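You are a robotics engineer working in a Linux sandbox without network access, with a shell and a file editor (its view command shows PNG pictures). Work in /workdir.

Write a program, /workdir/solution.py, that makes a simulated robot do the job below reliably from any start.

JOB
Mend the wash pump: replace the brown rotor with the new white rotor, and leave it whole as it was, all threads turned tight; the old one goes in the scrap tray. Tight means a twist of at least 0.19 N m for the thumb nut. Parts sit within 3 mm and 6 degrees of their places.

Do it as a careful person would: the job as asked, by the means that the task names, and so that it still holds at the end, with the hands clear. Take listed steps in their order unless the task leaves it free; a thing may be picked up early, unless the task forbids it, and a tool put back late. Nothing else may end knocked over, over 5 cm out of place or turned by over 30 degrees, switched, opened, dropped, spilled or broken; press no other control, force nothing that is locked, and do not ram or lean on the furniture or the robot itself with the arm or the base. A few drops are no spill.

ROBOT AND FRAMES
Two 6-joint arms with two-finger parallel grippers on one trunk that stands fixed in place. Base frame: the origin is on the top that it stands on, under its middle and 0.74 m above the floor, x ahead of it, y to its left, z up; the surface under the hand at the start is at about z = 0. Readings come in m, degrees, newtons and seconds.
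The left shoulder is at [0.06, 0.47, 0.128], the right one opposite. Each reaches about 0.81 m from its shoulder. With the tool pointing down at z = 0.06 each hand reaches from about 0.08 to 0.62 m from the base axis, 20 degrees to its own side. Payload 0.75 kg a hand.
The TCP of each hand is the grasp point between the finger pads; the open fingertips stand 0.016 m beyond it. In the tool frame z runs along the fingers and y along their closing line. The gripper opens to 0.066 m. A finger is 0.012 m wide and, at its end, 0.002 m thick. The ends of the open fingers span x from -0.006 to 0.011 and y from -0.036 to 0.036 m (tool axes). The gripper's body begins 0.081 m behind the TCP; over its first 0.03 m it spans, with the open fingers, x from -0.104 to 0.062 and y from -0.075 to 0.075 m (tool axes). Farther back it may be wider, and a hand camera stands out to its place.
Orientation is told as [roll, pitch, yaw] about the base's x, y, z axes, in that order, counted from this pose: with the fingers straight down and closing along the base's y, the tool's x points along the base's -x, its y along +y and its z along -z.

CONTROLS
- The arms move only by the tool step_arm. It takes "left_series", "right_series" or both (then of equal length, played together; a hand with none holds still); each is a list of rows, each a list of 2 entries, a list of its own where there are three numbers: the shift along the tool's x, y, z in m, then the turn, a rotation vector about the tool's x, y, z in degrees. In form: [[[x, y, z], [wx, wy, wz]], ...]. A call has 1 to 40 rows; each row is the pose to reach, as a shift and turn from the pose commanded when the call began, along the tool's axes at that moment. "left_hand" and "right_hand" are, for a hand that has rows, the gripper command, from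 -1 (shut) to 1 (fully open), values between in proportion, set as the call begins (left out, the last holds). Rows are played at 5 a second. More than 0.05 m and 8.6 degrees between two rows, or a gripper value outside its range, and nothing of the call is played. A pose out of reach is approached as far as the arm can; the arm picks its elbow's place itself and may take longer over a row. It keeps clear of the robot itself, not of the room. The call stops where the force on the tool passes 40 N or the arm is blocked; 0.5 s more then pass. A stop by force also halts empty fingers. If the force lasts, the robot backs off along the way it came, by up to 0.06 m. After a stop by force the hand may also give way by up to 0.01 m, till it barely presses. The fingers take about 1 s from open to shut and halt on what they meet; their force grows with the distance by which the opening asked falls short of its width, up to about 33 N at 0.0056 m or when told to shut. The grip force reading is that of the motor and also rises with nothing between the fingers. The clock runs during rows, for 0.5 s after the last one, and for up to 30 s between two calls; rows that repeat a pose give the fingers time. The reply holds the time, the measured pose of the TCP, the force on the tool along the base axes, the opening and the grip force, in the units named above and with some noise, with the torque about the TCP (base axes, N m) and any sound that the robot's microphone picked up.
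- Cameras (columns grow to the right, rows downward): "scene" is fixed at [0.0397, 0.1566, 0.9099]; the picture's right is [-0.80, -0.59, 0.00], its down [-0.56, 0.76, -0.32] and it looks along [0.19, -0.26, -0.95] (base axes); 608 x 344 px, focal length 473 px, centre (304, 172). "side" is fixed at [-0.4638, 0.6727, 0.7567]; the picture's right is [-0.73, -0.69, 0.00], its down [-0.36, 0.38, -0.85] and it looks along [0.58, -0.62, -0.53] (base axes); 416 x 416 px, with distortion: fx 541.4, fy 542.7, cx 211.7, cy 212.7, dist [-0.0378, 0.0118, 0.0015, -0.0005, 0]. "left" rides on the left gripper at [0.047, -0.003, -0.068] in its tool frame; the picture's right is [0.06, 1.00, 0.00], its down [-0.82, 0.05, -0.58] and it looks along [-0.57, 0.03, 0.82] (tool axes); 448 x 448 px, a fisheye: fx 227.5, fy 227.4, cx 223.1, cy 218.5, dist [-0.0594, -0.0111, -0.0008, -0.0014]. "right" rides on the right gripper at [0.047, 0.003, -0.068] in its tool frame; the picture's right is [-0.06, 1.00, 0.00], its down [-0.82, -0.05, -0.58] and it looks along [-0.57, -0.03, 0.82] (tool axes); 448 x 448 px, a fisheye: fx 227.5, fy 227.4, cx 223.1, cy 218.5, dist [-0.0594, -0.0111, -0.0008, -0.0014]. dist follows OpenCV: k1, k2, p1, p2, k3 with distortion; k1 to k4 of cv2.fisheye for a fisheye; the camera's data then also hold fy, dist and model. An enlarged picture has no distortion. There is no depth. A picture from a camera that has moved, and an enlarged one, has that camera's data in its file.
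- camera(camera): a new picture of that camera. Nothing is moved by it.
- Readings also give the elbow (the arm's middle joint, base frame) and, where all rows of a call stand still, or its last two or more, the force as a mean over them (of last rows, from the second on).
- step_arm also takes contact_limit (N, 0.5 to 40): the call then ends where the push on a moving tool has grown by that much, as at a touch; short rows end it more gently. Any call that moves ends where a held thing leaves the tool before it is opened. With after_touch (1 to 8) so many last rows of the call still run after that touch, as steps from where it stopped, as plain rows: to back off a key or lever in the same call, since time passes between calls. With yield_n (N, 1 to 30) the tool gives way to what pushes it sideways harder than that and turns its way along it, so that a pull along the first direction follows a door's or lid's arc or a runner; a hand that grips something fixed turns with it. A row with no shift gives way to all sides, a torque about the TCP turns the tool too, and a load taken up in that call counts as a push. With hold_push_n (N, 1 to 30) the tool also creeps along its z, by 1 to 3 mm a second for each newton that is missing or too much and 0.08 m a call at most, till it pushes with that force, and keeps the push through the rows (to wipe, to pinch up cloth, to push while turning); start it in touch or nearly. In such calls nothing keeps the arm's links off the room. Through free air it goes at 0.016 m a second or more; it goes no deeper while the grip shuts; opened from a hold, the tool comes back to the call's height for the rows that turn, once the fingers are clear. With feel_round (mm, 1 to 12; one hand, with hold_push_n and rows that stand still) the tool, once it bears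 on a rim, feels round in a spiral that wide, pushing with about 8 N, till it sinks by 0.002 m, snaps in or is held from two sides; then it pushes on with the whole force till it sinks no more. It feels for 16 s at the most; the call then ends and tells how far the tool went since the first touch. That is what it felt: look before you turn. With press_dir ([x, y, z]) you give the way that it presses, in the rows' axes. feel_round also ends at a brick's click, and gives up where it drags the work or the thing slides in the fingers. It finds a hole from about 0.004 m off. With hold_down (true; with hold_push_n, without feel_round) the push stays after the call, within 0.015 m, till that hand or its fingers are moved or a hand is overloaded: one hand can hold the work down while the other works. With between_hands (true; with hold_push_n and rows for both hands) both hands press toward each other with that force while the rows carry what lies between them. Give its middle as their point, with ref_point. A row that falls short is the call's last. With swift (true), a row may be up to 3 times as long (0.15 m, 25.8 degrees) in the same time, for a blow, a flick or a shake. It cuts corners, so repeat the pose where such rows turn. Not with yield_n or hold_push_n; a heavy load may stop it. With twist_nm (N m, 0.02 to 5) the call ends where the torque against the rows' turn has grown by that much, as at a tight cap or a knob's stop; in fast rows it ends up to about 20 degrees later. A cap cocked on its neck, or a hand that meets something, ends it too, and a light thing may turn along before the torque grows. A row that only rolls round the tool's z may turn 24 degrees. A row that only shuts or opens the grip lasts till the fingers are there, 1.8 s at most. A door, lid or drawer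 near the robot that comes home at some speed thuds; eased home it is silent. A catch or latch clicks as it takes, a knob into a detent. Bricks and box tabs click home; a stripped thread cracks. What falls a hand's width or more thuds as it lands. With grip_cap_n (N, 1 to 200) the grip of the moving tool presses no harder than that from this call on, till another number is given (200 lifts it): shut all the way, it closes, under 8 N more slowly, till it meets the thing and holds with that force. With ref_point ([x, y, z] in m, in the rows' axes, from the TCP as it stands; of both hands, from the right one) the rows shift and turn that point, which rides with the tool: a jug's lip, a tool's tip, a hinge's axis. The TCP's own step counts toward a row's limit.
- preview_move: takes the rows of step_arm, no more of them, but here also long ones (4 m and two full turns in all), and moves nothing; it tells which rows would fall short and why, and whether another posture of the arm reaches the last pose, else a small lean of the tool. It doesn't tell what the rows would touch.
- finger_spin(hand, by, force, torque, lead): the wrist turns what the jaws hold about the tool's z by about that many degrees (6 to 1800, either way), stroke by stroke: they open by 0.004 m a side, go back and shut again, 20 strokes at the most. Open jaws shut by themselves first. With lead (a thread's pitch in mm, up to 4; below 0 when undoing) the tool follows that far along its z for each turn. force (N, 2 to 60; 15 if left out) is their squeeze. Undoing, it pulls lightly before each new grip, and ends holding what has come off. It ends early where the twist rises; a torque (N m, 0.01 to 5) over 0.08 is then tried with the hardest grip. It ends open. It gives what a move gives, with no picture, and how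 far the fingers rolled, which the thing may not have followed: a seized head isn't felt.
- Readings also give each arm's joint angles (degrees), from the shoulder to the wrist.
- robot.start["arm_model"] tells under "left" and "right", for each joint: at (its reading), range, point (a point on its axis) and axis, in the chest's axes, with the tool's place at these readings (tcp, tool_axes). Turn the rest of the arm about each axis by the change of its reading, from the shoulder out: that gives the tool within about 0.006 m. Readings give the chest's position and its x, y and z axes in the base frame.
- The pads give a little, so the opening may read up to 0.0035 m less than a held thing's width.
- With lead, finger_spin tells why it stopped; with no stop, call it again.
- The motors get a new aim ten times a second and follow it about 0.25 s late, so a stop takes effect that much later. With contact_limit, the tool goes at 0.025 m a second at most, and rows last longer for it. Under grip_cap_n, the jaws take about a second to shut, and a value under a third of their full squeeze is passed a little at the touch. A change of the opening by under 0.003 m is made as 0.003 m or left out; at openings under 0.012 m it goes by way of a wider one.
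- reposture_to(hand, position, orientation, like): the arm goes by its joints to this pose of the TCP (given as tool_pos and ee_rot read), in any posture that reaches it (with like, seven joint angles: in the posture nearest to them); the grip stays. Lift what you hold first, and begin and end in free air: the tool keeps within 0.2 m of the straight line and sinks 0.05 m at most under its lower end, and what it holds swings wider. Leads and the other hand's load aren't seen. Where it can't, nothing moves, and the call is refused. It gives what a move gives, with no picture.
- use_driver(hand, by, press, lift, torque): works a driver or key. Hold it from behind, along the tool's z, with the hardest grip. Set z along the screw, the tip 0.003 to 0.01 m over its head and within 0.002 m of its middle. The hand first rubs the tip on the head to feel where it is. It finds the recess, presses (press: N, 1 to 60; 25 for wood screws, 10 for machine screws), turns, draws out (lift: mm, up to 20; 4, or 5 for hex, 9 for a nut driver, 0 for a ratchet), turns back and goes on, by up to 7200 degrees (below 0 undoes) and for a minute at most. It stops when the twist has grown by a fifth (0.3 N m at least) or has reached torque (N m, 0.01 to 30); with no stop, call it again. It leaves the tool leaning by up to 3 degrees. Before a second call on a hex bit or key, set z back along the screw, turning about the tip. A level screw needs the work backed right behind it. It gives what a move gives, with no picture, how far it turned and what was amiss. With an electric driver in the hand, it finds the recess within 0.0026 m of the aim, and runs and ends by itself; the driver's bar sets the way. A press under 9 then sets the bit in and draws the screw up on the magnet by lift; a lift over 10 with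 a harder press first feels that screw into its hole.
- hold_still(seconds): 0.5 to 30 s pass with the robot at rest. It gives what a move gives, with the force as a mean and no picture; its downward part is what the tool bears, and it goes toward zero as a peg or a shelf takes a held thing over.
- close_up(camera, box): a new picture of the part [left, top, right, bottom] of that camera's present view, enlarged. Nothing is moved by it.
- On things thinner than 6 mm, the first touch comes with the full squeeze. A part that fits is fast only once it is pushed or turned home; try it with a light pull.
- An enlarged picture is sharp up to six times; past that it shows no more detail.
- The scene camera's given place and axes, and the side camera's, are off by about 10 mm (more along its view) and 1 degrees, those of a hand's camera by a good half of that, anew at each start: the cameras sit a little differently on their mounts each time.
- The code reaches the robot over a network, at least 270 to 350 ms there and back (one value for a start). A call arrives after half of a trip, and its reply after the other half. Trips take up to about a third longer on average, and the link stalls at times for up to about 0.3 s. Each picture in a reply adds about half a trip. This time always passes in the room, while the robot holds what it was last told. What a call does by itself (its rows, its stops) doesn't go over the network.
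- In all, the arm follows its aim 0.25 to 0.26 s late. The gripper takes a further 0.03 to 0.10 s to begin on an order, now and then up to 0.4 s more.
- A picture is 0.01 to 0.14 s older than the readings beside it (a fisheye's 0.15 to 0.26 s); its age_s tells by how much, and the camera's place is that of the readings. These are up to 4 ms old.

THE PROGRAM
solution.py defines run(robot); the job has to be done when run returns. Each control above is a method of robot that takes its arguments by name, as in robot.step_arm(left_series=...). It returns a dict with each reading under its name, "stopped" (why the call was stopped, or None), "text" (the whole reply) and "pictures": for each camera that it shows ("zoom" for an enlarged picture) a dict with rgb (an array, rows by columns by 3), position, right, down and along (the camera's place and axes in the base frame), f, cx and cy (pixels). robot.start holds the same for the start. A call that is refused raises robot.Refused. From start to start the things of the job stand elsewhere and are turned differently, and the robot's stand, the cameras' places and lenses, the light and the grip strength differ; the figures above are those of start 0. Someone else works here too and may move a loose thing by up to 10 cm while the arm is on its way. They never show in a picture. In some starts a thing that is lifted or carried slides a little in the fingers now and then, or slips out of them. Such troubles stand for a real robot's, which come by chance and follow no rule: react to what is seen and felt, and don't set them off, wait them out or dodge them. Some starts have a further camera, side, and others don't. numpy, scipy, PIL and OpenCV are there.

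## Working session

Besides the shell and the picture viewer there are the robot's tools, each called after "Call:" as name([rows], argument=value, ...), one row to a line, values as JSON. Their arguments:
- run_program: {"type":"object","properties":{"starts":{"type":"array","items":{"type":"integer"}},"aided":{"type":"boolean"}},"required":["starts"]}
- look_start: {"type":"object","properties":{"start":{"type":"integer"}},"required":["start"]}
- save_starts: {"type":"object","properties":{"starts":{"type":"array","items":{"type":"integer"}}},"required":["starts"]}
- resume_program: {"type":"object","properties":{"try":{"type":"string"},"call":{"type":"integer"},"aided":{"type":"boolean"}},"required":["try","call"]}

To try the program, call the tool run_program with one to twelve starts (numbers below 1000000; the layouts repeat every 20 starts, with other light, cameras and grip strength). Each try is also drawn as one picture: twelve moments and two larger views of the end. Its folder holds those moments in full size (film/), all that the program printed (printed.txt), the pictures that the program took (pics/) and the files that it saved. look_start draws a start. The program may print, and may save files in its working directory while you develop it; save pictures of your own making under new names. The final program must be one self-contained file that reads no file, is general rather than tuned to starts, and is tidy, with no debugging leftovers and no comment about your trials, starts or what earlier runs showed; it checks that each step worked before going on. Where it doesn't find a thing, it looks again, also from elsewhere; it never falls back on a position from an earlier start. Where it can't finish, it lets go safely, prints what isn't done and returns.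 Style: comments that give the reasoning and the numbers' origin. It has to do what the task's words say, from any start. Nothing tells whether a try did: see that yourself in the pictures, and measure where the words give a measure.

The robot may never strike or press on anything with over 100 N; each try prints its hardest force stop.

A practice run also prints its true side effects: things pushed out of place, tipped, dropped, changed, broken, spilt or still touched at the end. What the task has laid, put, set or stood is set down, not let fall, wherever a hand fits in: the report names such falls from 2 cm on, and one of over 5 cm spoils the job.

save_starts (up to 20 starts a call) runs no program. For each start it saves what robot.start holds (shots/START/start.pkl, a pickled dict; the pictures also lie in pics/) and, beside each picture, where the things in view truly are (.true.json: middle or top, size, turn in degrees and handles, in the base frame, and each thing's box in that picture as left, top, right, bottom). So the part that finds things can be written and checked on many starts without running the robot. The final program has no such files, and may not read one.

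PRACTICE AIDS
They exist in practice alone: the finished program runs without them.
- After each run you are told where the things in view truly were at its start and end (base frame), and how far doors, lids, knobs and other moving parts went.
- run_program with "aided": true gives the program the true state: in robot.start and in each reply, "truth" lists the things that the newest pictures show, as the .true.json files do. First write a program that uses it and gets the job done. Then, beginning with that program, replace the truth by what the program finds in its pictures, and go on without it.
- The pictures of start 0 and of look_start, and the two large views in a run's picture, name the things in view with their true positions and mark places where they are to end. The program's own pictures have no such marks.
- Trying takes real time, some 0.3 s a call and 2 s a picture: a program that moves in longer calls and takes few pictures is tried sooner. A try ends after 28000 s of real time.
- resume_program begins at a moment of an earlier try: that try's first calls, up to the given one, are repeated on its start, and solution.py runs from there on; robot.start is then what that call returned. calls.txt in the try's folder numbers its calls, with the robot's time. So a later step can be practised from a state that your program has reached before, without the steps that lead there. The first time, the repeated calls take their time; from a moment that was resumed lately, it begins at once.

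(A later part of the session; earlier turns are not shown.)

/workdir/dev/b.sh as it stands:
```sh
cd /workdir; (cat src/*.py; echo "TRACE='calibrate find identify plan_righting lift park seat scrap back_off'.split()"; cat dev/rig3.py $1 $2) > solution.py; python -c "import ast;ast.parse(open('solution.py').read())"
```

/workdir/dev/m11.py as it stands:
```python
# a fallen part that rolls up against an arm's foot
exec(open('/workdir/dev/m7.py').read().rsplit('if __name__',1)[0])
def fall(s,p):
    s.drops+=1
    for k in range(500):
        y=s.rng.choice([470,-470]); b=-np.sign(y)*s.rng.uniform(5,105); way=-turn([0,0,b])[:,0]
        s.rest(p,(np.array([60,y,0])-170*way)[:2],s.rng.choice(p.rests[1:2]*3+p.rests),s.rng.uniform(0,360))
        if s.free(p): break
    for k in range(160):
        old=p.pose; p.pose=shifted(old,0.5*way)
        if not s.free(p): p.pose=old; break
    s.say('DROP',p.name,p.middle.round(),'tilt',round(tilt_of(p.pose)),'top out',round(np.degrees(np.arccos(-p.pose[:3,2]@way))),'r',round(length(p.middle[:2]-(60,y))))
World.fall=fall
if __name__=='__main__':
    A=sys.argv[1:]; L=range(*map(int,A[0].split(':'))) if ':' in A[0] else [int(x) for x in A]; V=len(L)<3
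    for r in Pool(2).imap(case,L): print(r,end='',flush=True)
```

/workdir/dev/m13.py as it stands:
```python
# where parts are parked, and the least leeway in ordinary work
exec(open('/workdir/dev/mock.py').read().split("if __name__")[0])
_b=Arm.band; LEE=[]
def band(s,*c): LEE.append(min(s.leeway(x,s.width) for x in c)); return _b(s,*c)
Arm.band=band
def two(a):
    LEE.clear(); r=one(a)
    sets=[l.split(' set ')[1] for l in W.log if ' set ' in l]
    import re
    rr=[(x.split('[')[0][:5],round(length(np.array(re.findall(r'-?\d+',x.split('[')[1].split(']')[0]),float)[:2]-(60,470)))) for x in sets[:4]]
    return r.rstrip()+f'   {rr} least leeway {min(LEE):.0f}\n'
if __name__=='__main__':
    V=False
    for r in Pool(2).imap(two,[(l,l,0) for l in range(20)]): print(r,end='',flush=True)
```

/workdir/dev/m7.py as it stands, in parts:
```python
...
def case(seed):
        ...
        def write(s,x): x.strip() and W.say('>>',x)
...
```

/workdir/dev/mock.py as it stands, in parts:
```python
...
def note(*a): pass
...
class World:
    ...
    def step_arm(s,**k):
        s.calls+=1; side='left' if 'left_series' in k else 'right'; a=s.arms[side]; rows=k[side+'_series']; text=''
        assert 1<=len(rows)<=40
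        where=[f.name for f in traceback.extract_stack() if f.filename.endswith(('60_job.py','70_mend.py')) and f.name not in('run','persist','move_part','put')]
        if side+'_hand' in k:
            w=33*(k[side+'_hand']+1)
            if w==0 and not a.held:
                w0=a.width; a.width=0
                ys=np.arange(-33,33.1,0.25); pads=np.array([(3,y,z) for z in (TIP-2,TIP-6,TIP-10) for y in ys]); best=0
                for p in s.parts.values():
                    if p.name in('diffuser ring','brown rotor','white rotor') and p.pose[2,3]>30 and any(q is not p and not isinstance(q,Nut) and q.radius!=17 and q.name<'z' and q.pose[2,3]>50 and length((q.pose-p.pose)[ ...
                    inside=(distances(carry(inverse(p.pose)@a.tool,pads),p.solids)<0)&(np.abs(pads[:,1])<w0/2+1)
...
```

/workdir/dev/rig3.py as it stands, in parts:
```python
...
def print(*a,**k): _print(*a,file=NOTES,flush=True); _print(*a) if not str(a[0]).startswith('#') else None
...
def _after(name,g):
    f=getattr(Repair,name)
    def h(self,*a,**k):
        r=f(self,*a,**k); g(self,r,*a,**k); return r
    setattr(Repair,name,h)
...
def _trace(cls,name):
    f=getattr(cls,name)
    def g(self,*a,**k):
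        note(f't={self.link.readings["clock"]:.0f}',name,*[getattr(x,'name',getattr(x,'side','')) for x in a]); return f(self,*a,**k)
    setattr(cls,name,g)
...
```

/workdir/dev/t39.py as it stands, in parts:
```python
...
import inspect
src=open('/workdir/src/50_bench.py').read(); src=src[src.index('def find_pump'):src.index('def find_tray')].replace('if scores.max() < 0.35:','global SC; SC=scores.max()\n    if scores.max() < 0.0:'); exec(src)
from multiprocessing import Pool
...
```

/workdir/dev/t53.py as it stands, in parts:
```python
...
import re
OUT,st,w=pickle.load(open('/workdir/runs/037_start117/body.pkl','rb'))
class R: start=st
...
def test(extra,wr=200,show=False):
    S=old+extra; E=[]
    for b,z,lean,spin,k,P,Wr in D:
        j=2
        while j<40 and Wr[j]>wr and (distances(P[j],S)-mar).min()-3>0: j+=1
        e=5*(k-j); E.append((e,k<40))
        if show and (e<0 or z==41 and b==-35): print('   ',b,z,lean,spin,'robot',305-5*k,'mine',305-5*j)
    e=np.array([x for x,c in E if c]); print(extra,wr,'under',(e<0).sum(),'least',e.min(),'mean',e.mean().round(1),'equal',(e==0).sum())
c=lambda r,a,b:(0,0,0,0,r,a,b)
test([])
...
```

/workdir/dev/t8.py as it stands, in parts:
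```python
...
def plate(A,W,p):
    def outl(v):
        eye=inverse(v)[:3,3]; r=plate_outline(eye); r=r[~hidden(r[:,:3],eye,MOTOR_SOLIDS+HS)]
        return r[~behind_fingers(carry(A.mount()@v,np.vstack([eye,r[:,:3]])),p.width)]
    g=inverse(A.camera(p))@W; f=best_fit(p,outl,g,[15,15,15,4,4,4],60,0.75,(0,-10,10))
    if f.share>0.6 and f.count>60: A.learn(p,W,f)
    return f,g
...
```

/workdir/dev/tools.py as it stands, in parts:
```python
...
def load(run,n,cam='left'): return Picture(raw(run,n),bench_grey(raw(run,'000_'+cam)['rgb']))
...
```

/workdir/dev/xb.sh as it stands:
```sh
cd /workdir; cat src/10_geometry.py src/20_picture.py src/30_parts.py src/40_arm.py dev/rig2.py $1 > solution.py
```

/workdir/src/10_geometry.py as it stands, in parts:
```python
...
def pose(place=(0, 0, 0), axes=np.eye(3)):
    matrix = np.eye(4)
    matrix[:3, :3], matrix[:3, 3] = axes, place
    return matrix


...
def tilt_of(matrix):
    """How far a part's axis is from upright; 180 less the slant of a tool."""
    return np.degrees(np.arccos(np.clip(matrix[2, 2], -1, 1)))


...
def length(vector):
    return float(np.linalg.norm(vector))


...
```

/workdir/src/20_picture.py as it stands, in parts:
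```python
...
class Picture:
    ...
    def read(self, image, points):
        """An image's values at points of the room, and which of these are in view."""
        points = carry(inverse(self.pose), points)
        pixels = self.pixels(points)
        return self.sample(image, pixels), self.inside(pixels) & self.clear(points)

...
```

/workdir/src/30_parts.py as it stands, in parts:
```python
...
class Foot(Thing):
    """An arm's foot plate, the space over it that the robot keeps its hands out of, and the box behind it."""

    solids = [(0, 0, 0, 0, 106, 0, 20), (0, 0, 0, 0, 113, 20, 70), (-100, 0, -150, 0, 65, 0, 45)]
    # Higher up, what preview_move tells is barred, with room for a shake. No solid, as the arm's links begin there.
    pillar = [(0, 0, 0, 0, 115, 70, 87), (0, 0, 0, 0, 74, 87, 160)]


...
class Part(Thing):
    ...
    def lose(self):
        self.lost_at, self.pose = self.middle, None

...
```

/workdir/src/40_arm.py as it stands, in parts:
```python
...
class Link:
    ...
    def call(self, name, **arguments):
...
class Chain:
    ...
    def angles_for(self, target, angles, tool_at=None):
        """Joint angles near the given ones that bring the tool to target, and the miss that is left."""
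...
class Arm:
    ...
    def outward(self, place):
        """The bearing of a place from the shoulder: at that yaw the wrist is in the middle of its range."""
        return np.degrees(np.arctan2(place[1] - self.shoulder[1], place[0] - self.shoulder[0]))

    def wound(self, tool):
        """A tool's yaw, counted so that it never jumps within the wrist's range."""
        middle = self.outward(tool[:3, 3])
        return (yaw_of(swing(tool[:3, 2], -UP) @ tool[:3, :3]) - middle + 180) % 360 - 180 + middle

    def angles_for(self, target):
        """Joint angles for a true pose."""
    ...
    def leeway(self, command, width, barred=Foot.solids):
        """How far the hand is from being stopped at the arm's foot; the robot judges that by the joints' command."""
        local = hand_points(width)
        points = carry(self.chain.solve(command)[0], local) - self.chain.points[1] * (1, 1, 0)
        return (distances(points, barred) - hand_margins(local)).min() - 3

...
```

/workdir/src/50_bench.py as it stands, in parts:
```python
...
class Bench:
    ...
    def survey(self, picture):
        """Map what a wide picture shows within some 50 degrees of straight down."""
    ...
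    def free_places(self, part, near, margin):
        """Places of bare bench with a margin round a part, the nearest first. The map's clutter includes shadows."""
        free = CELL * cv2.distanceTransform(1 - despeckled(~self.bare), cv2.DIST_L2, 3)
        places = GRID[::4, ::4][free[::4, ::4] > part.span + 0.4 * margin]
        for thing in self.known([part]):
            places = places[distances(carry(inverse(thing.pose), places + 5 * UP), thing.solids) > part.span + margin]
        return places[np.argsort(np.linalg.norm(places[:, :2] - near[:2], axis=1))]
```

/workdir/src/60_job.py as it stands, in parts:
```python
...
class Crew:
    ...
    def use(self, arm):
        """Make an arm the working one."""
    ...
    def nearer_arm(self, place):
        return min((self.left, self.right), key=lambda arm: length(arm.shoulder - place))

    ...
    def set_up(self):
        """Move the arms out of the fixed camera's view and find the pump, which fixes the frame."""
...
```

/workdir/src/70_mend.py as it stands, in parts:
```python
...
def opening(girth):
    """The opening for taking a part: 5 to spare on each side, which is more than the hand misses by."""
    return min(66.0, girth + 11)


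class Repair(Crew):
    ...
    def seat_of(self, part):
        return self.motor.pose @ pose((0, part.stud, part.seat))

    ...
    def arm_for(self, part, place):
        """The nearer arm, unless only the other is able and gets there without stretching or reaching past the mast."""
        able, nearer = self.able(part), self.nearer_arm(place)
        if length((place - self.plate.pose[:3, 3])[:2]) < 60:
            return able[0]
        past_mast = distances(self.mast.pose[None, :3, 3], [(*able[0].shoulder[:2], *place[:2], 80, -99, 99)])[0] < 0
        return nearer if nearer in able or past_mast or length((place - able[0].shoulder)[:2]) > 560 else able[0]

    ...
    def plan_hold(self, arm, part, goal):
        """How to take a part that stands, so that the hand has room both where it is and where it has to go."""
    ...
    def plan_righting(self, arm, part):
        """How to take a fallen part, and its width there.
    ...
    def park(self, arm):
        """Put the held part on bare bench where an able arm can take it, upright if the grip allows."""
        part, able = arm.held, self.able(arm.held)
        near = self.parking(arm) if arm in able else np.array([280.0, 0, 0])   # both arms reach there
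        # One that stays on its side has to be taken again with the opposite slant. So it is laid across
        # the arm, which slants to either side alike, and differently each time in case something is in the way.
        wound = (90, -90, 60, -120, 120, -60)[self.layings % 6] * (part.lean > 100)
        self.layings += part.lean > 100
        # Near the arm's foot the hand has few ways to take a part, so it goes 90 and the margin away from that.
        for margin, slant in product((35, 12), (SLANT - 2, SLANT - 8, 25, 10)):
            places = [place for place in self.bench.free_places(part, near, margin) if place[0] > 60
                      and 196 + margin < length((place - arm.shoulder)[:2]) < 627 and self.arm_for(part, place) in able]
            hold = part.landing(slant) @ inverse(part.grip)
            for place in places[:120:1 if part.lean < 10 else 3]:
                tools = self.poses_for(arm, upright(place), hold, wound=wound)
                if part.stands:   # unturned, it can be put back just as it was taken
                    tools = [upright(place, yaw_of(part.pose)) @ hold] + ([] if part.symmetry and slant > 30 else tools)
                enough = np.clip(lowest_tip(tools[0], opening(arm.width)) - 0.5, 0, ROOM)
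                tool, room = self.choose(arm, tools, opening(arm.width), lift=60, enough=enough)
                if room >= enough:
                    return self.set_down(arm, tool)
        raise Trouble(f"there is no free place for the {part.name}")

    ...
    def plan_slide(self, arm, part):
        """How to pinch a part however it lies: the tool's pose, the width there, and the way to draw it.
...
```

```bash
cd /workdir; export OMP_NUM_THREADS=1; ps aux --sort=-%cpu | head -6 | cut -c1-150; nproc
```

```text
USER       PID %CPU %MEM    VSZ   RSS TTY      STAT START   TIME COMMAND
root      3273  0.6  0.0      0     0 ?        I    Dec25   6:28 [kdamond.0]
root         1  0.4  0.3  69372 15608 ?        S<Ll Dec25   6:03 /process_api --firecracker-init --addr 0.0.0.0:2024 --max-ws-buffer-size 32768 --bloc
root        43  0.0  0.0      0     0 ?        SN   Dec25   0:17 [khugepaged]
root       444  0.0  0.0   5580  1128 ?        Sl   Dec25   0:16 line_io_tools/binary_backend --uid 1000 --gid 1000 --startup-timeout 60 --env {"AWS_C
1
```

```bash
cd /workdir; export OMP_NUM_THREADS=1; cat > dev/m14.py <<'E'
# plans alone for parts at the foot, with and without the pillar
exec(open('/workdir/dev/m11.py').read().rsplit('if __name__',1)[0])
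PIL=Foot.pillar
def plan(a):
    global W
    k,seed=a
    W=World(seed%20,seed,0); job=Repair(W); job.plate.pose=job.motor.pose=W.plate.pose; job.leaflet.pose=W.leaflet.pose
    order=job.nuts+[job.housing,job.ring,job.old_rotor,job.new_rotor]; part=order[k]
    W.fall(W.parts[part.name])
    for p in order: p.pose=W.parts[p.name].pose
    arm=job.nearer_arm(part.middle); job.bench.survey(NS(pose=pose(part.middle+(50,0,250))))
    out=f'{k} {seed} {W.log[0][7:]} '
    for pil in ([],PIL):
        Foot.pillar=pil
        tool=job.plan_hold(arm,part,None) if part.stands else None; how='hold'; girth=part.girth
        if tool is None: tool,girth=job.plan_righting(arm,part); how='right'
        if tool is None: tool,girth,_=job.plan_slide(arm,part) or (None,0,0); how='slide'
        if tool is None: out+='| NONE '; break
        lee=arm.leeway(arm.angles_for(tool),opening(girth),PIL)
        out+=f'| {how} slant {180-tilt_of(tool):.0f} spin {arm.wound(tool)-arm.outward(tool[:3,3]):.0f} pillar {lee:.0f} '
        if lee>0 and how!='slide': break
    return out
if __name__=='__main__':
    for r in Pool(2).imap(plan,[(k,s) for k in map(int,sys.argv[1].split(',')) for s in range(int(sys.argv[2]))]): print(r,flush=True)
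E
time timeout 500 python dev/m14.py 1,2,3,5 14
```

```text
1 0 second thumb nut [ 159. -408.    7.] tilt 0 top out 90 r 117 | slide slant 40 spin 0 pillar 4 | slide slant 40 spin 0 pillar 4 
1 1 second thumb nut [ 40. 355.   7.] tilt 0 top out 90 r 117 | slide slant 40 spin 0 pillar 4 | slide slant 40 spin 0 pillar 4 
1 2 second thumb nut [ 154. -405.   12.] tilt 90 top out 168 r 114 | slide slant 20 spin 0 pillar -7 | NONE 
1 3 second thumb nut [ 160. -416.   12.] tilt 90 top out 170 r 113 | slide slant 40 spin 0 pillar 8 | slide slant 40 spin 0 pillar 8 
1 4 second thumb nut [ 125. -373.    7.] tilt 180 top out 90 r 117 | slide slant 30 spin 0 pillar -6 | NONE 
1 5 second thumb nut [  68. -357.   12.] tilt 90 top out 10 r 113 | slide slant 40 spin 0 pillar 8 | slide slant 40 spin 0 pillar 8 
1 6 second thumb nut [151. 396.   7.] tilt 0 top out 90 r 117 | slide slant 40 spin 0 pillar 4 | slide slant 40 spin 0 pillar 4 
1 7 second thumb nut [  50. -353.    7.] tilt 0 top out 90 r 117 | slide slant 40 spin 0 pillar 4 | slide slant 40 spin 0 pillar 4 
1 8 second thumb nut [  32. -357.   12.] tilt 90 top out 79 r 116 | slide slant 40 spin 0 pillar 8 | slide slant 40 spin 0 pillar 8 
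1 9 second thumb nut [157. 405.   7.] tilt 180 top out 90 r 117 | slide slant 40 spin 0 pillar 4 | slide slant 40 spin 0 pillar 4 
1 10 second thumb nut [ 165. -419.    7.] tilt 180 top out 90 r 117 | slide slant 40 spin 0 pillar 4 | slide slant 40 spin 0 pillar 4 
1 11 second thumb nut [125. 378.  12.] tilt 90 top out 179 r 112 | slide slant 30 spin 0 pillar -1 | NONE 
1 12 second thumb nut [  40. -353.   12.] tilt 90 top out 122 r 118 | slide slant 40 spin 0 pillar 7 | slide slant 40 spin 0 pillar 7 
1 13 second thumb nut [  59. -353.    7.] tilt 180 top out 90 r 117 | slide slant 40 spin 0 pillar 4 | slide slant 40 spin 0 pillar 4 
2 0 housing [ 158. -409.   29.] tilt 90 top out 156 r 116 | NONE 
2 1 housing [ 31. 307.  28.] tilt 0 top out 90 r 166 | hold slant 0 spin 17 pillar 5 
2 2 housing [ 175. -390.   32.] tilt 140 top out 52 r 141 | right slant 44 spin -17 pillar 43 
2 3 housing [ 171. -409.   29.] tilt 90 top out 106 r 127 | NONE 
2 4 housing [ 133. -361.   31.] tilt 147 top out 103 r 131 | right slant 45 spin -82 pillar -10 | right slant 46 spin -92 pillar 8 
2 5 housing [  70. -333.   28.] tilt 90 top out 65 r 137 | right slant 44 spin 123 pillar -2 | right slant 46 spin 117 pillar 10 
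2 6 housing [157. 390.  29.] tilt 90 top out 111 r 126 | NONE 
2 7 housing [  47. -314.   29.] tilt 90 top out 36 r 157 | right slant 44 spin 148 pillar 45 
2 8 housing [  28. -340.   28.] tilt 0 top out 90 r 133 | hold slant 12 spin 156 pillar -19 | hold slant 12 spin 5 pillar 0 
2 9 housing [171. 396.  28.] tilt 0 top out 90 r 134 | hold slant 24 spin -154 pillar -5 | hold slant 12 spin -3 pillar 1 
2 10 housing [ 180. -412.   28.] tilt 0 top out 90 r 133 | hold slant 24 spin -149 pillar -7 | hold slant 12 spin 2 pillar 1 
2 11 housing [148. 345.  28.] tilt 0 top out 90 r 152 | hold slant 12 spin 125 pillar -22 | hold slant 24 spin 155 pillar 1 
2 12 housing [  39. -345.   31.] tilt 135 top out 133 r 126 | right slant 43 spin 13 pillar 18 
2 13 housing [  59. -309.   28.] tilt 0 top out 90 r 161 | hold slant 0 spin -148 pillar -34 | hold slant 0 spin 2 pillar 8 
3 0 diffuser ring [ 169. -402.   12.] tilt 0 top out 90 r 128 | hold slant 24 spin 0 pillar 3 
3 1 diffuser ring [ 38. 344.  12.] tilt 0 top out 90 r 128 | hold slant 24 spin 0 pillar 3 
3 2 diffuser ring [ 158. -401.   23.] tilt 90 top out 168 r 120 | slide slant 30 spin 0 pillar 10 | slide slant 30 spin 0 pillar 10 
3 3 diffuser ring [ 165. -413.   23.] tilt 90 top out 170 r 119 | slide slant 40 spin 0 pillar 15 | slide slant 40 spin 0 pillar 15 
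3 4 diffuser ring [ 131. -364.   13.] tilt 180 top out 90 r 128 | right slant 38 spin -4 pillar 6 
3 5 diffuser ring [  69. -351.   23.] tilt 90 top out 10 r 119 | right slant 40 spin -0 pillar -6 | slide slant 40 spin 0 pillar 15 
3 6 diffuser ring [159. 389.  12.] tilt 0 top out 90 r 128 | hold slant 24 spin 0 pillar 3 
3 7 diffuser ring [  49. -342.   12.] tilt 0 top out 90 r 128 | hold slant 24 spin 0 pillar 3 
3 8 diffuser ring [  31. -351.   23.] tilt 90 top out 79 r 123 | slide slant 40 spin 0 pillar 17 | slide slant 40 spin 0 pillar 17 
3 9 diffuser ring [167. 399.  13.] tilt 180 top out 90 r 128 | right slant 38 spin 10 pillar 5 
3 10 diffuser ring [ 175. -414.   13.] tilt 180 top out 90 r 128 | right slant 38 spin -12 pillar 5 
3 11 diffuser ring [128. 374.  23.] tilt 90 top out 179 r 117 | NONE 
3 12 diffuser ring [  39. -346.   23.] tilt 90 top out 122 r 125 | slide slant 40 spin 0 pillar 19 | slide slant 40 spin 0 pillar 19 
3 13 diffuser ring [  59. -342.   13.] tilt 180 top out 90 r 128 | right slant 38 spin 6 pillar 6 
5 0 white rotor [ 157. -409.   23.] tilt 0 top out 90 r 114 | slide slant 40 spin 0 pillar 16 | slide slant 40 spin 0 pillar 16 
5 1 white rotor [ 40. 357.  23.] tilt 0 top out 90 r 115 | slide slant 40 spin 0 pillar 16 | slide slant 40 spin 0 pillar 16 
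5 2 white rotor [ 168. -395.   15.] tilt 75 top out 161 r 132 | right slant 18 spin -9 pillar -10 | right slant 23 spin -10 pillar 0 
5 3 white rotor [ 176. -407.   15.] tilt 75 top out 162 r 132 | right slant 18 spin -8 pillar -10 | right slant 23 spin -9 pillar 1 
5 4 white rotor [ 128. -369.   23.] tilt 180 top out 90 r 122 | slide slant 40 spin 0 pillar 17 | slide slant 40 spin 0 pillar 17 
5 5 white rotor [  69. -342.   15.] tilt 75 top out 18 r 128 | right slant 44 spin -153 pillar 26 
5 6 white rotor [149. 397.  23.] tilt 0 top out 90 r 115 | slide slant 40 spin 0 pillar 15 | slide slant 40 spin 0 pillar 15 
5 7 white rotor [  51. -356.   23.] tilt 0 top out 90 r 115 | slide slant 40 spin 0 pillar 16 | slide slant 40 spin 0 pillar 16 
5 8 white rotor [  32. -357.   15.] tilt 75 top out 79 r 116 | slide slant 40 spin 0 pillar 7 | slide slant 40 spin 0 pillar 7 
5 9 white rotor [162. 402.  23.] tilt 180 top out 90 r 122 | slide slant 40 spin 0 pillar 17 | slide slant 40 spin 0 pillar 17 
5 10 white rotor [ 170. -417.   23.] tilt 180 top out 90 r 122 | slide slant 40 spin 0 pillar 17 | slide slant 40 spin 0 pillar 17 
5 11 white rotor [136. 362.  15.] tilt 75 top out 165 r 132 | right slant 11 spin 1 pillar -8 | right slant 23 spin 1 pillar 1 
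5 12 white rotor [  39. -344.   15.] tilt 75 top out 120 r 127 | right slant 29 spin 45 pillar -4 | right slant 30 spin 47 pillar 4 
5 13 white rotor [  59. -348.   23.] tilt 180 top out 90 r 122 | slide slant 40 spin 0 pillar 17 | slide slant 40 spin 0 pillar 17 
real	4m24.209s
user	8m19.660s
sys	0m0.422s
```

```bash
cd /workdir; export OMP_NUM_THREADS=1; python - <<'E'
s=open('/workdir/dev/t53.py').read().split("c=lambda")[0]
s=s.replace("E.append((e,k<40))","E.append((e,k<40)); U.extend([(z,lean,spin,e)]*(e<5 and k<40))").replace("E=[]","E=[]; U=[]").replace("(e==0).sum())","(e==0).sum(),U)")
exec(s)
c=lambda r,a,b:(0,0,0,0,r,a,b)
for ex in ([c(76,70,160)],[c(76,70,180)],[c(113,70,78),c(76,78,160)],[c(113,70,80),c(75,80,170)],[c(115,70,80),c(75,80,170)]): test(ex)
E
```

```text
[(0, 0, 0, 0, 76, 70, 160)] 200 under 8 least -25 mean 34.8 equal 0 [(80, 12, 150, -5), (80, 24, 150, -20), (80, 35, 150, -20), (80, -12, 45, -5), (80, -24, 0, -10), (80, -24, 45, -25), (80, -35, 0, -10), (80, -35, 45, -25)]
[(0, 0, 0, 0, 76, 70, 180)] 200 under 5 least -25 mean 38.7 equal 1 [(80, 24, 150, -15), (80, 35, 150, -20), (80, -24, 0, 0), (80, -24, 45, -5), (80, -35, 0, -10), (80, -35, 45, -25)]
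[(0, 0, 0, 0, 113, 70, 78), (0, 0, 0, 0, 76, 78, 160)] 200 under 1 least -5 mean 37.2 equal 5 [(80, 35, 150, 0), (80, -12, 45, 0), (80, -24, 0, 0), (80, -24, 45, -5), (80, -35, 0, 0), (80, -35, 45, 0)]
[(0, 0, 0, 0, 113, 70, 80), (0, 0, 0, 0, 75, 80, 170)] 200 under 0 least 0 mean 39.8 equal 1 [(80, -24, 45, 0)]
[(0, 0, 0, 0, 115, 70, 80), (0, 0, 0, 0, 75, 80, 170)] 200 under 0 least 0 mean 40.2 equal 1 [(80, -24, 45, 0)]
```

```bash
cd /workdir; export OMP_NUM_THREADS=1; python - <<'E'
def sub(f,old,new):
    f='/workdir/src/'+f; s=open(f).read(); assert s.count(old)==1,old; open(f,'w').write(s.replace(old,new))
sub('30_parts.py','''    # Higher up, what preview_move tells is barred, with room for a shake. No solid, as the arm's links begin there.
    pillar = [(0, 0, 0, 0, 115, 70, 87), (0, 0, 0, 0, 74, 87, 160)]
''','''    # What preview_move tells is barred higher up, with room for a shake. No solid, since the arm's links begin there.
    pillar = [(0, 0, 0, 0, 76, 70, 160)]
''')
E
awk 'length>120' src/*.py; time timeout 500 python dev/m14.py 1,2 14
```

```text
1 0 second thumb nut [ 159. -408.    7.] tilt 0 top out 90 r 117 | slide slant 40 spin 0 pillar 30 | slide slant 40 spin 0 pillar 30 
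1 1 second thumb nut [ 40. 355.   7.] tilt 0 top out 90 r 117 | slide slant 40 spin 0 pillar 30 | slide slant 40 spin 0 pillar 30 
1 2 second thumb nut [ 154. -405.   12.] tilt 90 top out 168 r 114 | slide slant 20 spin 0 pillar 0 | slide slant 20 spin 0 pillar 0 
1 3 second thumb nut [ 160. -416.   12.] tilt 90 top out 170 r 113 | slide slant 40 spin 0 pillar 32 | slide slant 40 spin 0 pillar 32 
1 4 second thumb nut [ 125. -373.    7.] tilt 180 top out 90 r 117 | slide slant 30 spin 0 pillar 13 | slide slant 30 spin 0 pillar 13 
1 5 second thumb nut [  68. -357.   12.] tilt 90 top out 10 r 113 | slide slant 40 spin 0 pillar 31 | slide slant 40 spin 0 pillar 31 
1 6 second thumb nut [151. 396.   7.] tilt 0 top out 90 r 117 | slide slant 40 spin 0 pillar 29 | slide slant 40 spin 0 pillar 29 
1 7 second thumb nut [  50. -353.    7.] tilt 0 top out 90 r 117 | slide slant 40 spin 0 pillar 30 | slide slant 40 spin 0 pillar 30 
1 8 second thumb nut [  32. -357.   12.] tilt 90 top out 79 r 116 | slide slant 40 spin 0 pillar 32 | slide slant 40 spin 0 pillar 32 
1 9 second thumb nut [157. 405.   7.] tilt 180 top out 90 r 117 | slide slant 40 spin 0 pillar 29 | slide slant 40 spin 0 pillar 29 
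1 10 second thumb nut [ 165. -419.    7.] tilt 180 top out 90 r 117 | slide slant 40 spin 0 pillar 30 | slide slant 40 spin 0 pillar 30 
1 11 second thumb nut [125. 378.  12.] tilt 90 top out 179 r 112 | slide slant 30 spin 0 pillar 14 | slide slant 30 spin 0 pillar 14 
1 12 second thumb nut [  40. -353.   12.] tilt 90 top out 122 r 118 | slide slant 40 spin 0 pillar 31 | slide slant 40 spin 0 pillar 31 
1 13 second thumb nut [  59. -353.    7.] tilt 180 top out 90 r 117 | slide slant 40 spin 0 pillar 29 | slide slant 40 spin 0 pillar 29 
2 0 housing [ 158. -409.   29.] tilt 90 top out 156 r 116 | NONE 
2 1 housing [ 31. 307.  28.] tilt 0 top out 90 r 166 | hold slant 0 spin 17 pillar 3 
2 2 housing [ 175. -390.   32.] tilt 140 top out 52 r 141 | right slant 44 spin -17 pillar 82 
2 3 housing [ 171. -409.   29.] tilt 90 top out 106 r 127 | NONE 
2 4 housing [ 133. -361.   31.] tilt 147 top out 103 r 131 | right slant 45 spin -82 pillar -12 | right slant 46 spin -92 pillar 14 
2 5 housing [  70. -333.   28.] tilt 90 top out 65 r 137 | right slant 44 spin 123 pillar -3 | right slant 46 spin 117 pillar 26 
2 6 housing [157. 390.  29.] tilt 90 top out 111 r 126 | NONE 
2 7 housing [  47. -314.   29.] tilt 90 top out 36 r 157 | right slant 44 spin 148 pillar 45 
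2 8 housing [  28. -340.   28.] tilt 0 top out 90 r 133 | hold slant 12 spin 156 pillar -19 | hold slant 35 spin -146 pillar 5 
2 9 housing [171. 396.  28.] tilt 0 top out 90 r 134 | hold slant 24 spin -154 pillar -5 | hold slant 35 spin 148 pillar 6 
2 10 housing [ 180. -412.   28.] tilt 0 top out 90 r 133 | hold slant 24 spin -149 pillar -9 | hold slant 35 spin -150 pillar 8 
2 11 housing [148. 345.  28.] tilt 0 top out 90 r 152 | hold slant 12 spin 125 pillar -22 | hold slant 24 spin 155 pillar 0 
2 12 housing [  39. -345.   31.] tilt 135 top out 133 r 126 | right slant 43 spin 13 pillar 48 
2 13 housing [  59. -309.   28.] tilt 0 top out 90 r 161 | hold slant 0 spin -148 pillar -34 | hold slant 0 spin 2 pillar 6 
real	1m37.644s
user	3m11.679s
sys	0m0.179s
```

```bash
cd /workdir; export OMP_NUM_THREADS=1; (K=2 SRC=dev/src_v28 timeout 300 python dev/m11.py 2 > /tmp/a.txt &  K=2 timeout 300 python dev/m11.py 2 > /tmp/b.txt; wait); cat /tmp/a.txt /tmp/b.txt
```

```text
2 FAIL cpu 7 2 DROP housing [ 175. -390.   32.] tilt 140 top out 52 r 141 [('r', 16, 98)]
      30 >> there is no free place for the housing; trying again
      31 >> there is no free place for the housing; trying again
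      32 STOP there is no free place for the housing
2 FAIL cpu 7 2 DROP housing [ 175. -390.   32.] tilt 140 top out 52 r 141 [('r', 16, 98)]
      30 >> there is no free place for the housing; trying again
      31 >> there is no free place for the housing; trying again
      32 STOP there is no free place for the housing
```

```bash
cd /workdir; export OMP_NUM_THREADS=1; cat > dev/t54.py <<'E'
exec(open('/workdir/dev/m11.py').read().rsplit('if __name__',1)[0])
V=True
_p=Repair.park
def park(self,arm):
    part,able=arm.held,self.able(arm.held); near=np.array([280.,0,0])
    print('able',[a.side for a in able],'pump',self.plate.pose[:3,3],'tray',W.tray.pose[:3,3],'lean',part.lean,file=sys.stderr)
    for m in (35,12):
        P=self.bench.free_places(part,near,m); Q=[p for p in P if p[0]>60 and 196+m<length((p-arm.shoulder)[:2])<627]
        print(m,len(P),len(Q),[(p[:2].round(),self.arm_for(part,p).side[0]) for p in Q[:12]],file=sys.stderr)
    im=np.dstack([self.bench.bare,self.bench.clutter,self.bench.bare]).astype(np.uint8)*200
    cv2.imwrite('/workdir/pics/m.png',cv2.resize(im[::-1,::-1],None,fx=3,fy=3,interpolation=0))
    return _p(self,arm)
Repair.park=park
print(case(2))
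E
K=2 python dev/t54.py
```

```text
2 FAIL cpu 6 2 DROP housing [ 175. -390.   32.] tilt 140 top out 52 r 141 [('r', 16, 98)]
      30 >> there is no free place for the housing; trying again
      31 >> there is no free place for the housing; trying again
      32 STOP there is no free place for the housing
able ['left'] pump [170.  80.   0.] tray [ 230. -181.    0.] lean 98.00011617067197
35 519 128 [(array([ 312., -320.]), 'r'), (array([ 328., -320.]), 'r'), (array([ 296., -336.]), 'r'), (array([ 312., -336.]), 'r'), (array([ 328., -336.]), 'r'), (array([ 344., -336.]), 'r'), (array([ 360., -336.]), 'r'), (array([ 296., -352.]), 'r'), (array([ 312., -352.]), 'r'), (array([ 328., -352.]), 'r'), (array([ 344., -352.]), 'r'), (array([ 360., -352.]), 'r')]
12 666 168 [(array([ 328., -304.]), 'r'), (array([ 344., -304.]), 'r'), (array([ 296., -320.]), 'r'), (array([ 312., -320.]), 'r'), (array([ 328., -320.]), 'r'), (array([ 344., -320.]), 'r'), (array([ 360., -320.]), 'r'), (array([ 376., -320.]), 'r'), (array([ 296., -336.]), 'r'), (array([ 312., -336.]), 'r'), (array([ 392., -320.]), 'r'), (array([ 328., -336.]), 'r')]
able ['left'] pump [170.  80.   0.] tray [ 230. -181.    0.] lean 98.00011617067197
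35 519 128 [(array([ 312., -320.]), 'r'), (array([ 328., -320.]), 'r'), (array([ 296., -336.]), 'r'), (array([ 312., -336.]), 'r'), (array([ 328., -336.]), 'r'), (array([ 344., -336.]), 'r'), (array([ 360., -336.]), 'r'), (array([ 296., -352.]), 'r'), (array([ 312., -352.]), 'r'), (array([ 328., -352.]), 'r'), (array([ 344., -352.]), 'r'), (array([ 360., -352.]), 'r')]
12 666 168 [(array([ 328., -304.]), 'r'), (array([ 344., -304.]), 'r'), (array([ 296., -320.]), 'r'), (array([ 312., -320.]), 'r'), (array([ 328., -320.]), 'r'), (array([ 344., -320.]), 'r'), (array([ 360., -320.]), 'r'), (array([ 376., -320.]), 'r'), (array([ 296., -336.]), 'r'), (array([ 312., -336.]), 'r'), (array([ 392., -320.]), 'r'), (array([ 328., -336.]), 'r')]
able ['left'] pump [170.  80.   0.] tray [ 230. -181.    0.] lean 98.00011617067197
35 519 128 [(array([ 312., -320.]), 'r'), (array([ 328., -320.]), 'r'), (array([ 296., -336.]), 'r'), (array([ 312., -336.]), 'r'), (array([ 328., -336.]), 'r'), (array([ 344., -336.]), 'r'), (array([ 360., -336.]), 'r'), (array([ 296., -352.]), 'r'), (array([ 312., -352.]), 'r'), (array([ 328., -352.]), 'r'), (array([ 344., -352.]), 'r'), (array([ 360., -352.]), 'r')]
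12 666 168 [(array([ 328., -304.]), 'r'), (array([ 344., -304.]), 'r'), (array([ 296., -320.]), 'r'), (array([ 312., -320.]), 'r'), (array([ 328., -320.]), 'r'), (array([ 344., -320.]), 'r'), (array([ 360., -320.]), 'r'), (array([ 376., -320.]), 'r'), (array([ 296., -336.]), 'r'), (array([ 312., -336.]), 'r'), (array([ 392., -320.]), 'r'), (array([ 328., -336.]), 'r')]
```

View /workdir/pics/m.png

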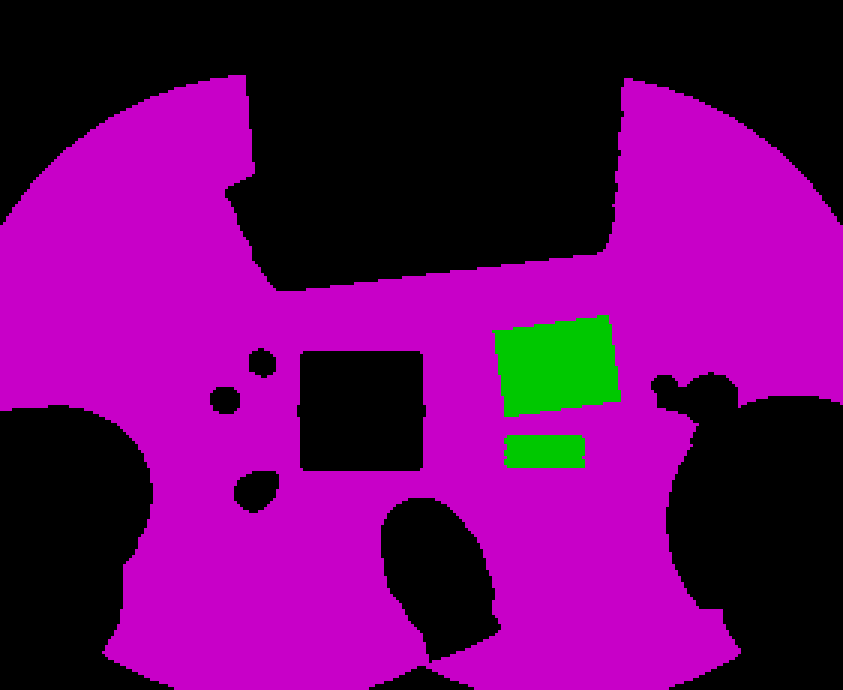

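```bash
cd /workdir; python - <<'E'
import pickle
_,st,_=pickle.load(open('/workdir/runs/037_start117/body.pkl','rb'))
import numpy as np
def plain(o):
    if isinstance(o,dict): return {k:plain(v) for k,v in o.items()}
    if isinstance(o,(list,tuple,np.ndarray)): return [plain(v) for v in o]
    return o.item() if hasattr(o,'item') else o
open('/workdir/dev/x5.py','w').write(f'''
MODEL={plain(st["arm_model"])!r}
CHEST={plain(st["chest position"])!r}
_st0=Repair.steps
def _st1(self):
    S=_st0(self)
    def fix():
        for arm in (self.left,self.right):
            self.link.call('reposture_to',hand=arm.side,position=list(START[arm.side+'_tool_pos']),orientation=list(START[arm.side+'_ee_rot']))
        self.set_up()
        P=self.plate.pose
        for p in (self.ring,self.new_rotor): p.pose=self.seat_of(p)
        for n,x in zip(self.nuts,(239,303)): n.pose=P@pose((x-270,246-80,0))
        self.use(self.left)
        self.housing.pose=P@pose((250-270,364-80,40)); self.housing.lose()
        return True
    names=[n for n,_ in S]
    return [('fix',fix)]+S[names.index('put in the housing'):][:1]+S[-1:]
Repair.steps=_st1
for _n in ('slide','straddle','release'): _trace(Repair,_n)
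_after('plan_hold',lambda s,r,arm,part,goal:note('plan_hold',r is not None and (180-tilt_of(r),arm.wound(r)-arm.outward(r[:3,3]),length((r[:3,3]-arm.shoulder)[:2]),arm.leeway(arm.angles_for(r)+arm.droop,40,Foot.pillar))))
_run3=run
def run(robot):
    global START
    st=dict(robot.hold_still(seconds=0.5)); START=st
    st['pictures']={{s:robot.camera(camera=s)['pictures'][s] for s in ('left','right')}}
    st['arm_model']=MODEL; st['chest position']=CHEST
    class R:
        start=st; Refused=robot.Refused
        def __getattr__(s,n): return getattr(robot,n)
    _run3(R())
''')
E
sh dev/b.sh dev/x5.py
```

```text
(no output)
```

Call:
resume_program(try="036_start117", call=418)

```text
start 117: the program ran to its end; ended at 1418 s after 78 calls; force stops 0; side effects: none; picture: runs/038_start117/film.png
truly, at the start (base frame, m): pump motor middle [0.256, 0.08, 0.055], turned -90.0 degrees; white rotor middle [0.177, -0.13, 0.023], turned 161.0 degrees; diffuser ring middle [0.27, 0.08, 0.071], turned -90.0 degrees; pump housing middle [0.286, 0.08, 0.086], turned -90.0 degrees; thumb nut middle [0.27, 0.132, 0.097], turned -90.0 degrees; thumb nut middle [0.27, 0.028, 0.097], turned -90.0 degrees; scrap top [0.338, -0.138, 0.004], turned -85.0 degrees; scrap tray middle [0.338, -0.138, 0.015], turned -85.0 degrees; leaflet middle [0.561, -0.015, 0.133], turned -80.0 degrees
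truly, at the end (base frame, m): pump motor middle [0.256, 0.08, 0.055], turned -91.0 degrees; white rotor middle [0.27, 0.08, 0.055], turned 158.0 degrees; diffuser ring middle [0.271, 0.079, 0.071], turned -91.0 degrees; pump housing middle [0.286, 0.079, 0.086], turned -91.0 degrees; thumb nut middle [0.239, 0.246, 0.007], turned -47.0 degrees; thumb nut middle [0.303, 0.246, 0.007], turned 70.0 degrees; brown rotor middle [0.341, -0.135, 0.027], turned -117.0 degrees; scrap top [0.338, -0.138, 0.004], turned -85.0 degrees; scrap tray middle [0.338, -0.138, 0.015], turned -85.0 degrees
The pump is mended; twist on the nuts: 0.00 N m and 0.00 N m
real 200 cpu 43
```

```bash
cd /workdir; cat runs/038_start117/notes.txt | cut -c1-220
```

```text
#7 t=1200 calibrate left
#23 t=1230 STEP 11 put in the housing
#23 t=1230 find housing
#26 t=1237 identify left housing 
#29 judge housing | [189. 393.   2.] t2 y6 0.60 c1.00 55 | [179. 399.  62.] t180 y19 0.44 c0.85 -32 | [183. 399.   8.] t1 y-165 0.39 c0.98 -38
#29 judge housing | [184. 394.   2.] t10 y5 0.60 c0.98 45 | [184. 393.   1.] t10 y5 0.57 c0.98 33 | [193. 392.   4.] t11 y5 0.55 c0.99 24
#32 judge housing | [189. 394.   0.] t0 y5 0.86 c1.00 171 | [187. 386.   4.] t33 y8 0.42 c0.86 -44 | [169. 396.  63.] t179 y15 0.43 c0.81 -41 | [184. 395.   2.] t26 y5 0.47 c0.81 -36
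#35 check housing False [-90.37 301.81 -56.72   0.08  -0.54   6.55]
#35 plan_hold (np.float64(11.999999999999972), np.float64(12.76608815082676), 152.87957442984685, np.float64(12.536130188855168))
#35 t=1278 straddle left housing  
#44 t=1313 lift left housing
#46 feel housing True lean 13 [-85.61 305.43 -34.04]
#46 t=1316 seat left
#51 feel housing True lean 13 [ 0.37 -0.34 72.04]
#64 feel housing True lean 11 [ 0.38 -0.66 34.1 ]
#67 feel housing True lean 12 [ 0.59 -0.44  0.62]
#67 t=1400 release left housing
#69 t=1405 find housing
#74 check housing True [ 0.06 -1.24 -0.21 -0.31 -0.01 -1.55]
#74 t=1410 STEP 15 take the hands away
The pump is mended; twist on the nuts: 0.00 N m and 0.00 N m
real 200 cpu 43
```

View /workdir/runs/038_start117/film.png

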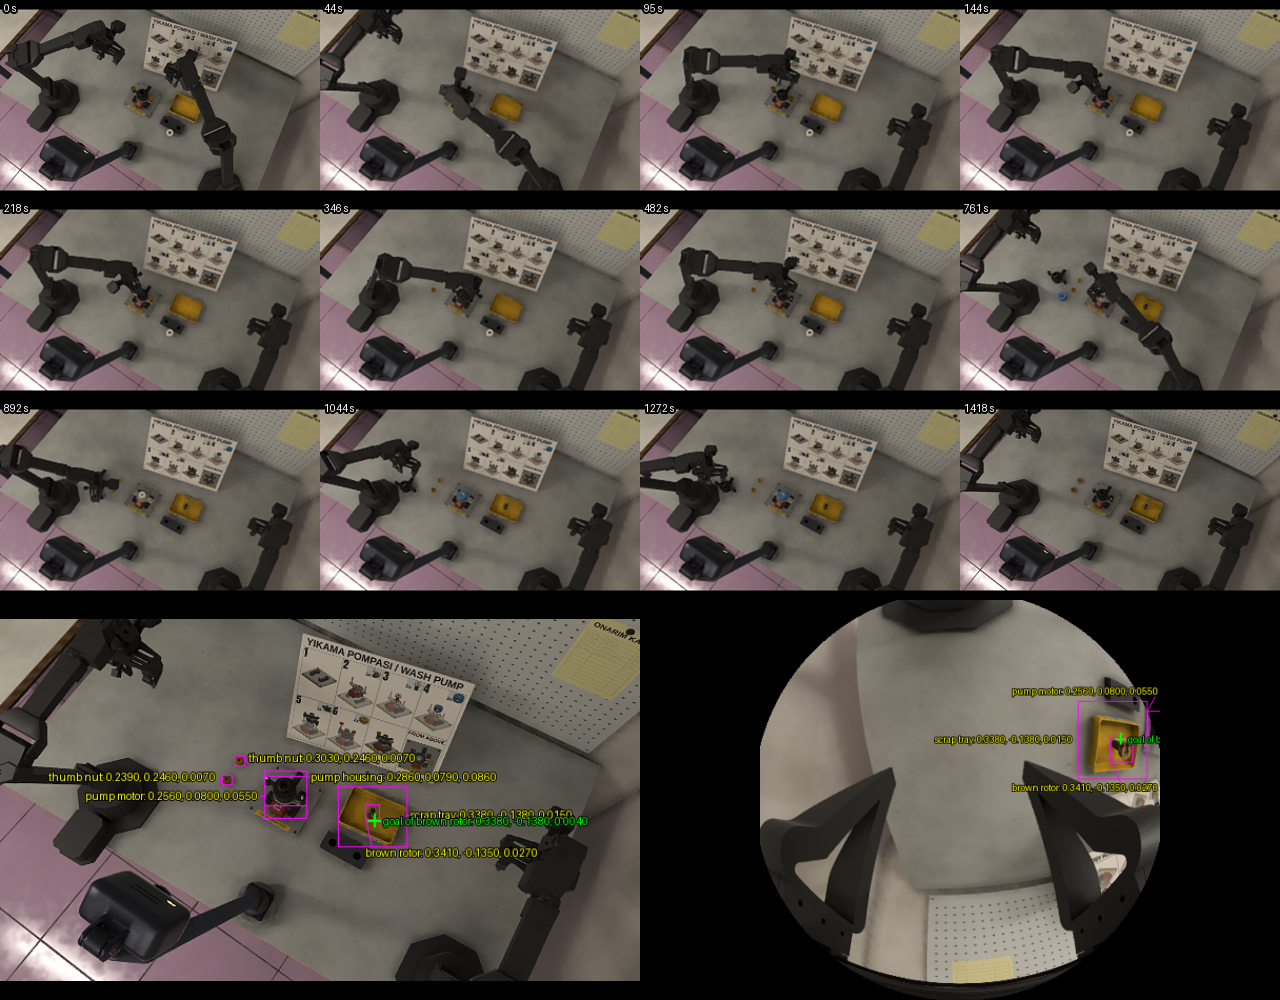

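```bash
cd /workdir; export OMP_NUM_THREADS=1; python - <<'E'
def sub(f,old,new):
    f='/workdir/src/'+f; s=open(f).read(); assert s.count(old)==1,old; open(f,'w').write(s.replace(old,new))
sub('70_mend.py','''        # Near the arm's foot the hand has few ways to take a part, so it goes 90 and the margin away from that.
''','''        # Beside the arm's foot, 106 in radius, a part is hard to take again: so it goes 90 and the margin from that.
''')
E
awk 'length>120' src/*.py; cat src/*.py > solution.py; time timeout 570 python dev/m13.py
```

```text
== (0, 0, 0) ok calls 460 cpu 50   [('first', 304), ('secon', 247), ('housi', 262), ('diffu', 310)] least leeway 18
== (1, 1, 0) ok calls 462 cpu 43   [('first', 319), ('secon', 265), ('housi', 375), ('diffu', 263)] least leeway 28
== (2, 2, 0) ok calls 461 cpu 47   [('first', 247), ('secon', 313), ('housi', 244), ('diffu', 292)] least leeway 17
== (3, 3, 0) ok calls 462 cpu 47   [('first', 265), ('secon', 283), ('housi', 343), ('diffu', 241)] least leeway 25
== (4, 4, 0) ok calls 455 cpu 43   [('first', 285), ('secon', 297), ('housi', 300), ('diffu', 242)] least leeway 40
== (5, 5, 0) ok calls 459 cpu 61   [('first', 285), ('secon', 297), ('housi', 369), ('diffu', 266)] least leeway 41
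== (6, 6, 0) ok calls 461 cpu 45   [('first', 319), ('secon', 265), ('housi', 281), ('diffu', 330)] least leeway 28
== (7, 7, 0) ok calls 466 cpu 56   [('first', 336), ('secon', 285), ('housi', 288), ('diffu', 352)] least leeway 45
== (8, 8, 0) ok calls 458 cpu 44   [('first', 251), ('secon', 256), ('housi', 343), ('diffu', 242)] least leeway 18
== (9, 9, 0) ok calls 471 cpu 46   [('first', 349), ('secon', 716), ('housi', 247), ('diffu', 300)] least leeway 36
== (10, 10, 0) ok calls 467 cpu 62   [('first', 336), ('secon', 285), ('housi', 288), ('diffu', 352)] least leeway 45
== (11, 11, 0) ok calls 459 cpu 43   [('first', 251), ('secon', 256), ('housi', 343), ('diffu', 242)] least leeway 18
== (12, 12, 0) ok calls 461 cpu 44   [('first', 319), ('secon', 265), ('housi', 281), ('diffu', 330)] least leeway 28
== (13, 13, 0) ok calls 457 cpu 40   [('first', 285), ('secon', 297), ('housi', 300), ('diffu', 242)] least leeway 41
== (14, 14, 0) ok calls 461 cpu 56   [('first', 251), ('secon', 256), ('housi', 343), ('diffu', 242)] least leeway 18
== (15, 15, 0) ok calls 458 cpu 48   [('first', 285), ('secon', 297), ('housi', 369), ('diffu', 266)] least leeway 40
== (16, 16, 0) ok calls 469 cpu 58   [('first', 304), ('secon', 247), ('housi', 365), ('diffu', 253)] least leeway 18
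== (17, 17, 0) ok calls 460 cpu 61   [('first', 285), ('secon', 297), ('housi', 359), ('diffu', 266)] least leeway 41
== (18, 18, 0) ok calls 456 cpu 47   [('first', 234), ('secon', 251), ('housi', 242), ('diffu', 330)] least leeway 16
== (19, 19, 0) ok calls 457 cpu 53   [('first', 285), ('secon', 297), ('housi', 300), ('diffu', 242)] least leeway 41
real	8m33.378s
user	16m35.889s
sys	0m0.667s
```

```bash
cd /workdir; rm -rf dev/src_v29; cp -r src dev/src_v29; cat src/*.py > solution.py; python -c "import ast;ast.parse(open('solution.py').read())"; wc -l solution.py; grep -n "open(\|pickle\|TRACE" solution.py; ls runs | sed 's/.*_start//' | sort -un | tr '\n' ' '; md5sum solution.py
```

```text
2194 solution.py
0 1 2 3 4 5 6 7 8 9 10 11 12 13 14 15 16 17 18 19 20 21 22 23 24 26 28 29 31 33 36 37 40 41 42 45 47 50 51 52 54 55 56 59 60 61 62 63 65 67 69 70 72 74 75 76 80 84 86 88 90 91 93 94 96 97 98 99 100 101 102 103 104 105 106 107 108 109 110 111 112 113 114 115 116 117 118 119 120 121 122 123 201 203 206 208 209 210 211 214 215 217 218 219 e4e97b3084868742d2d4ffbffe581c2b  solution.py
```

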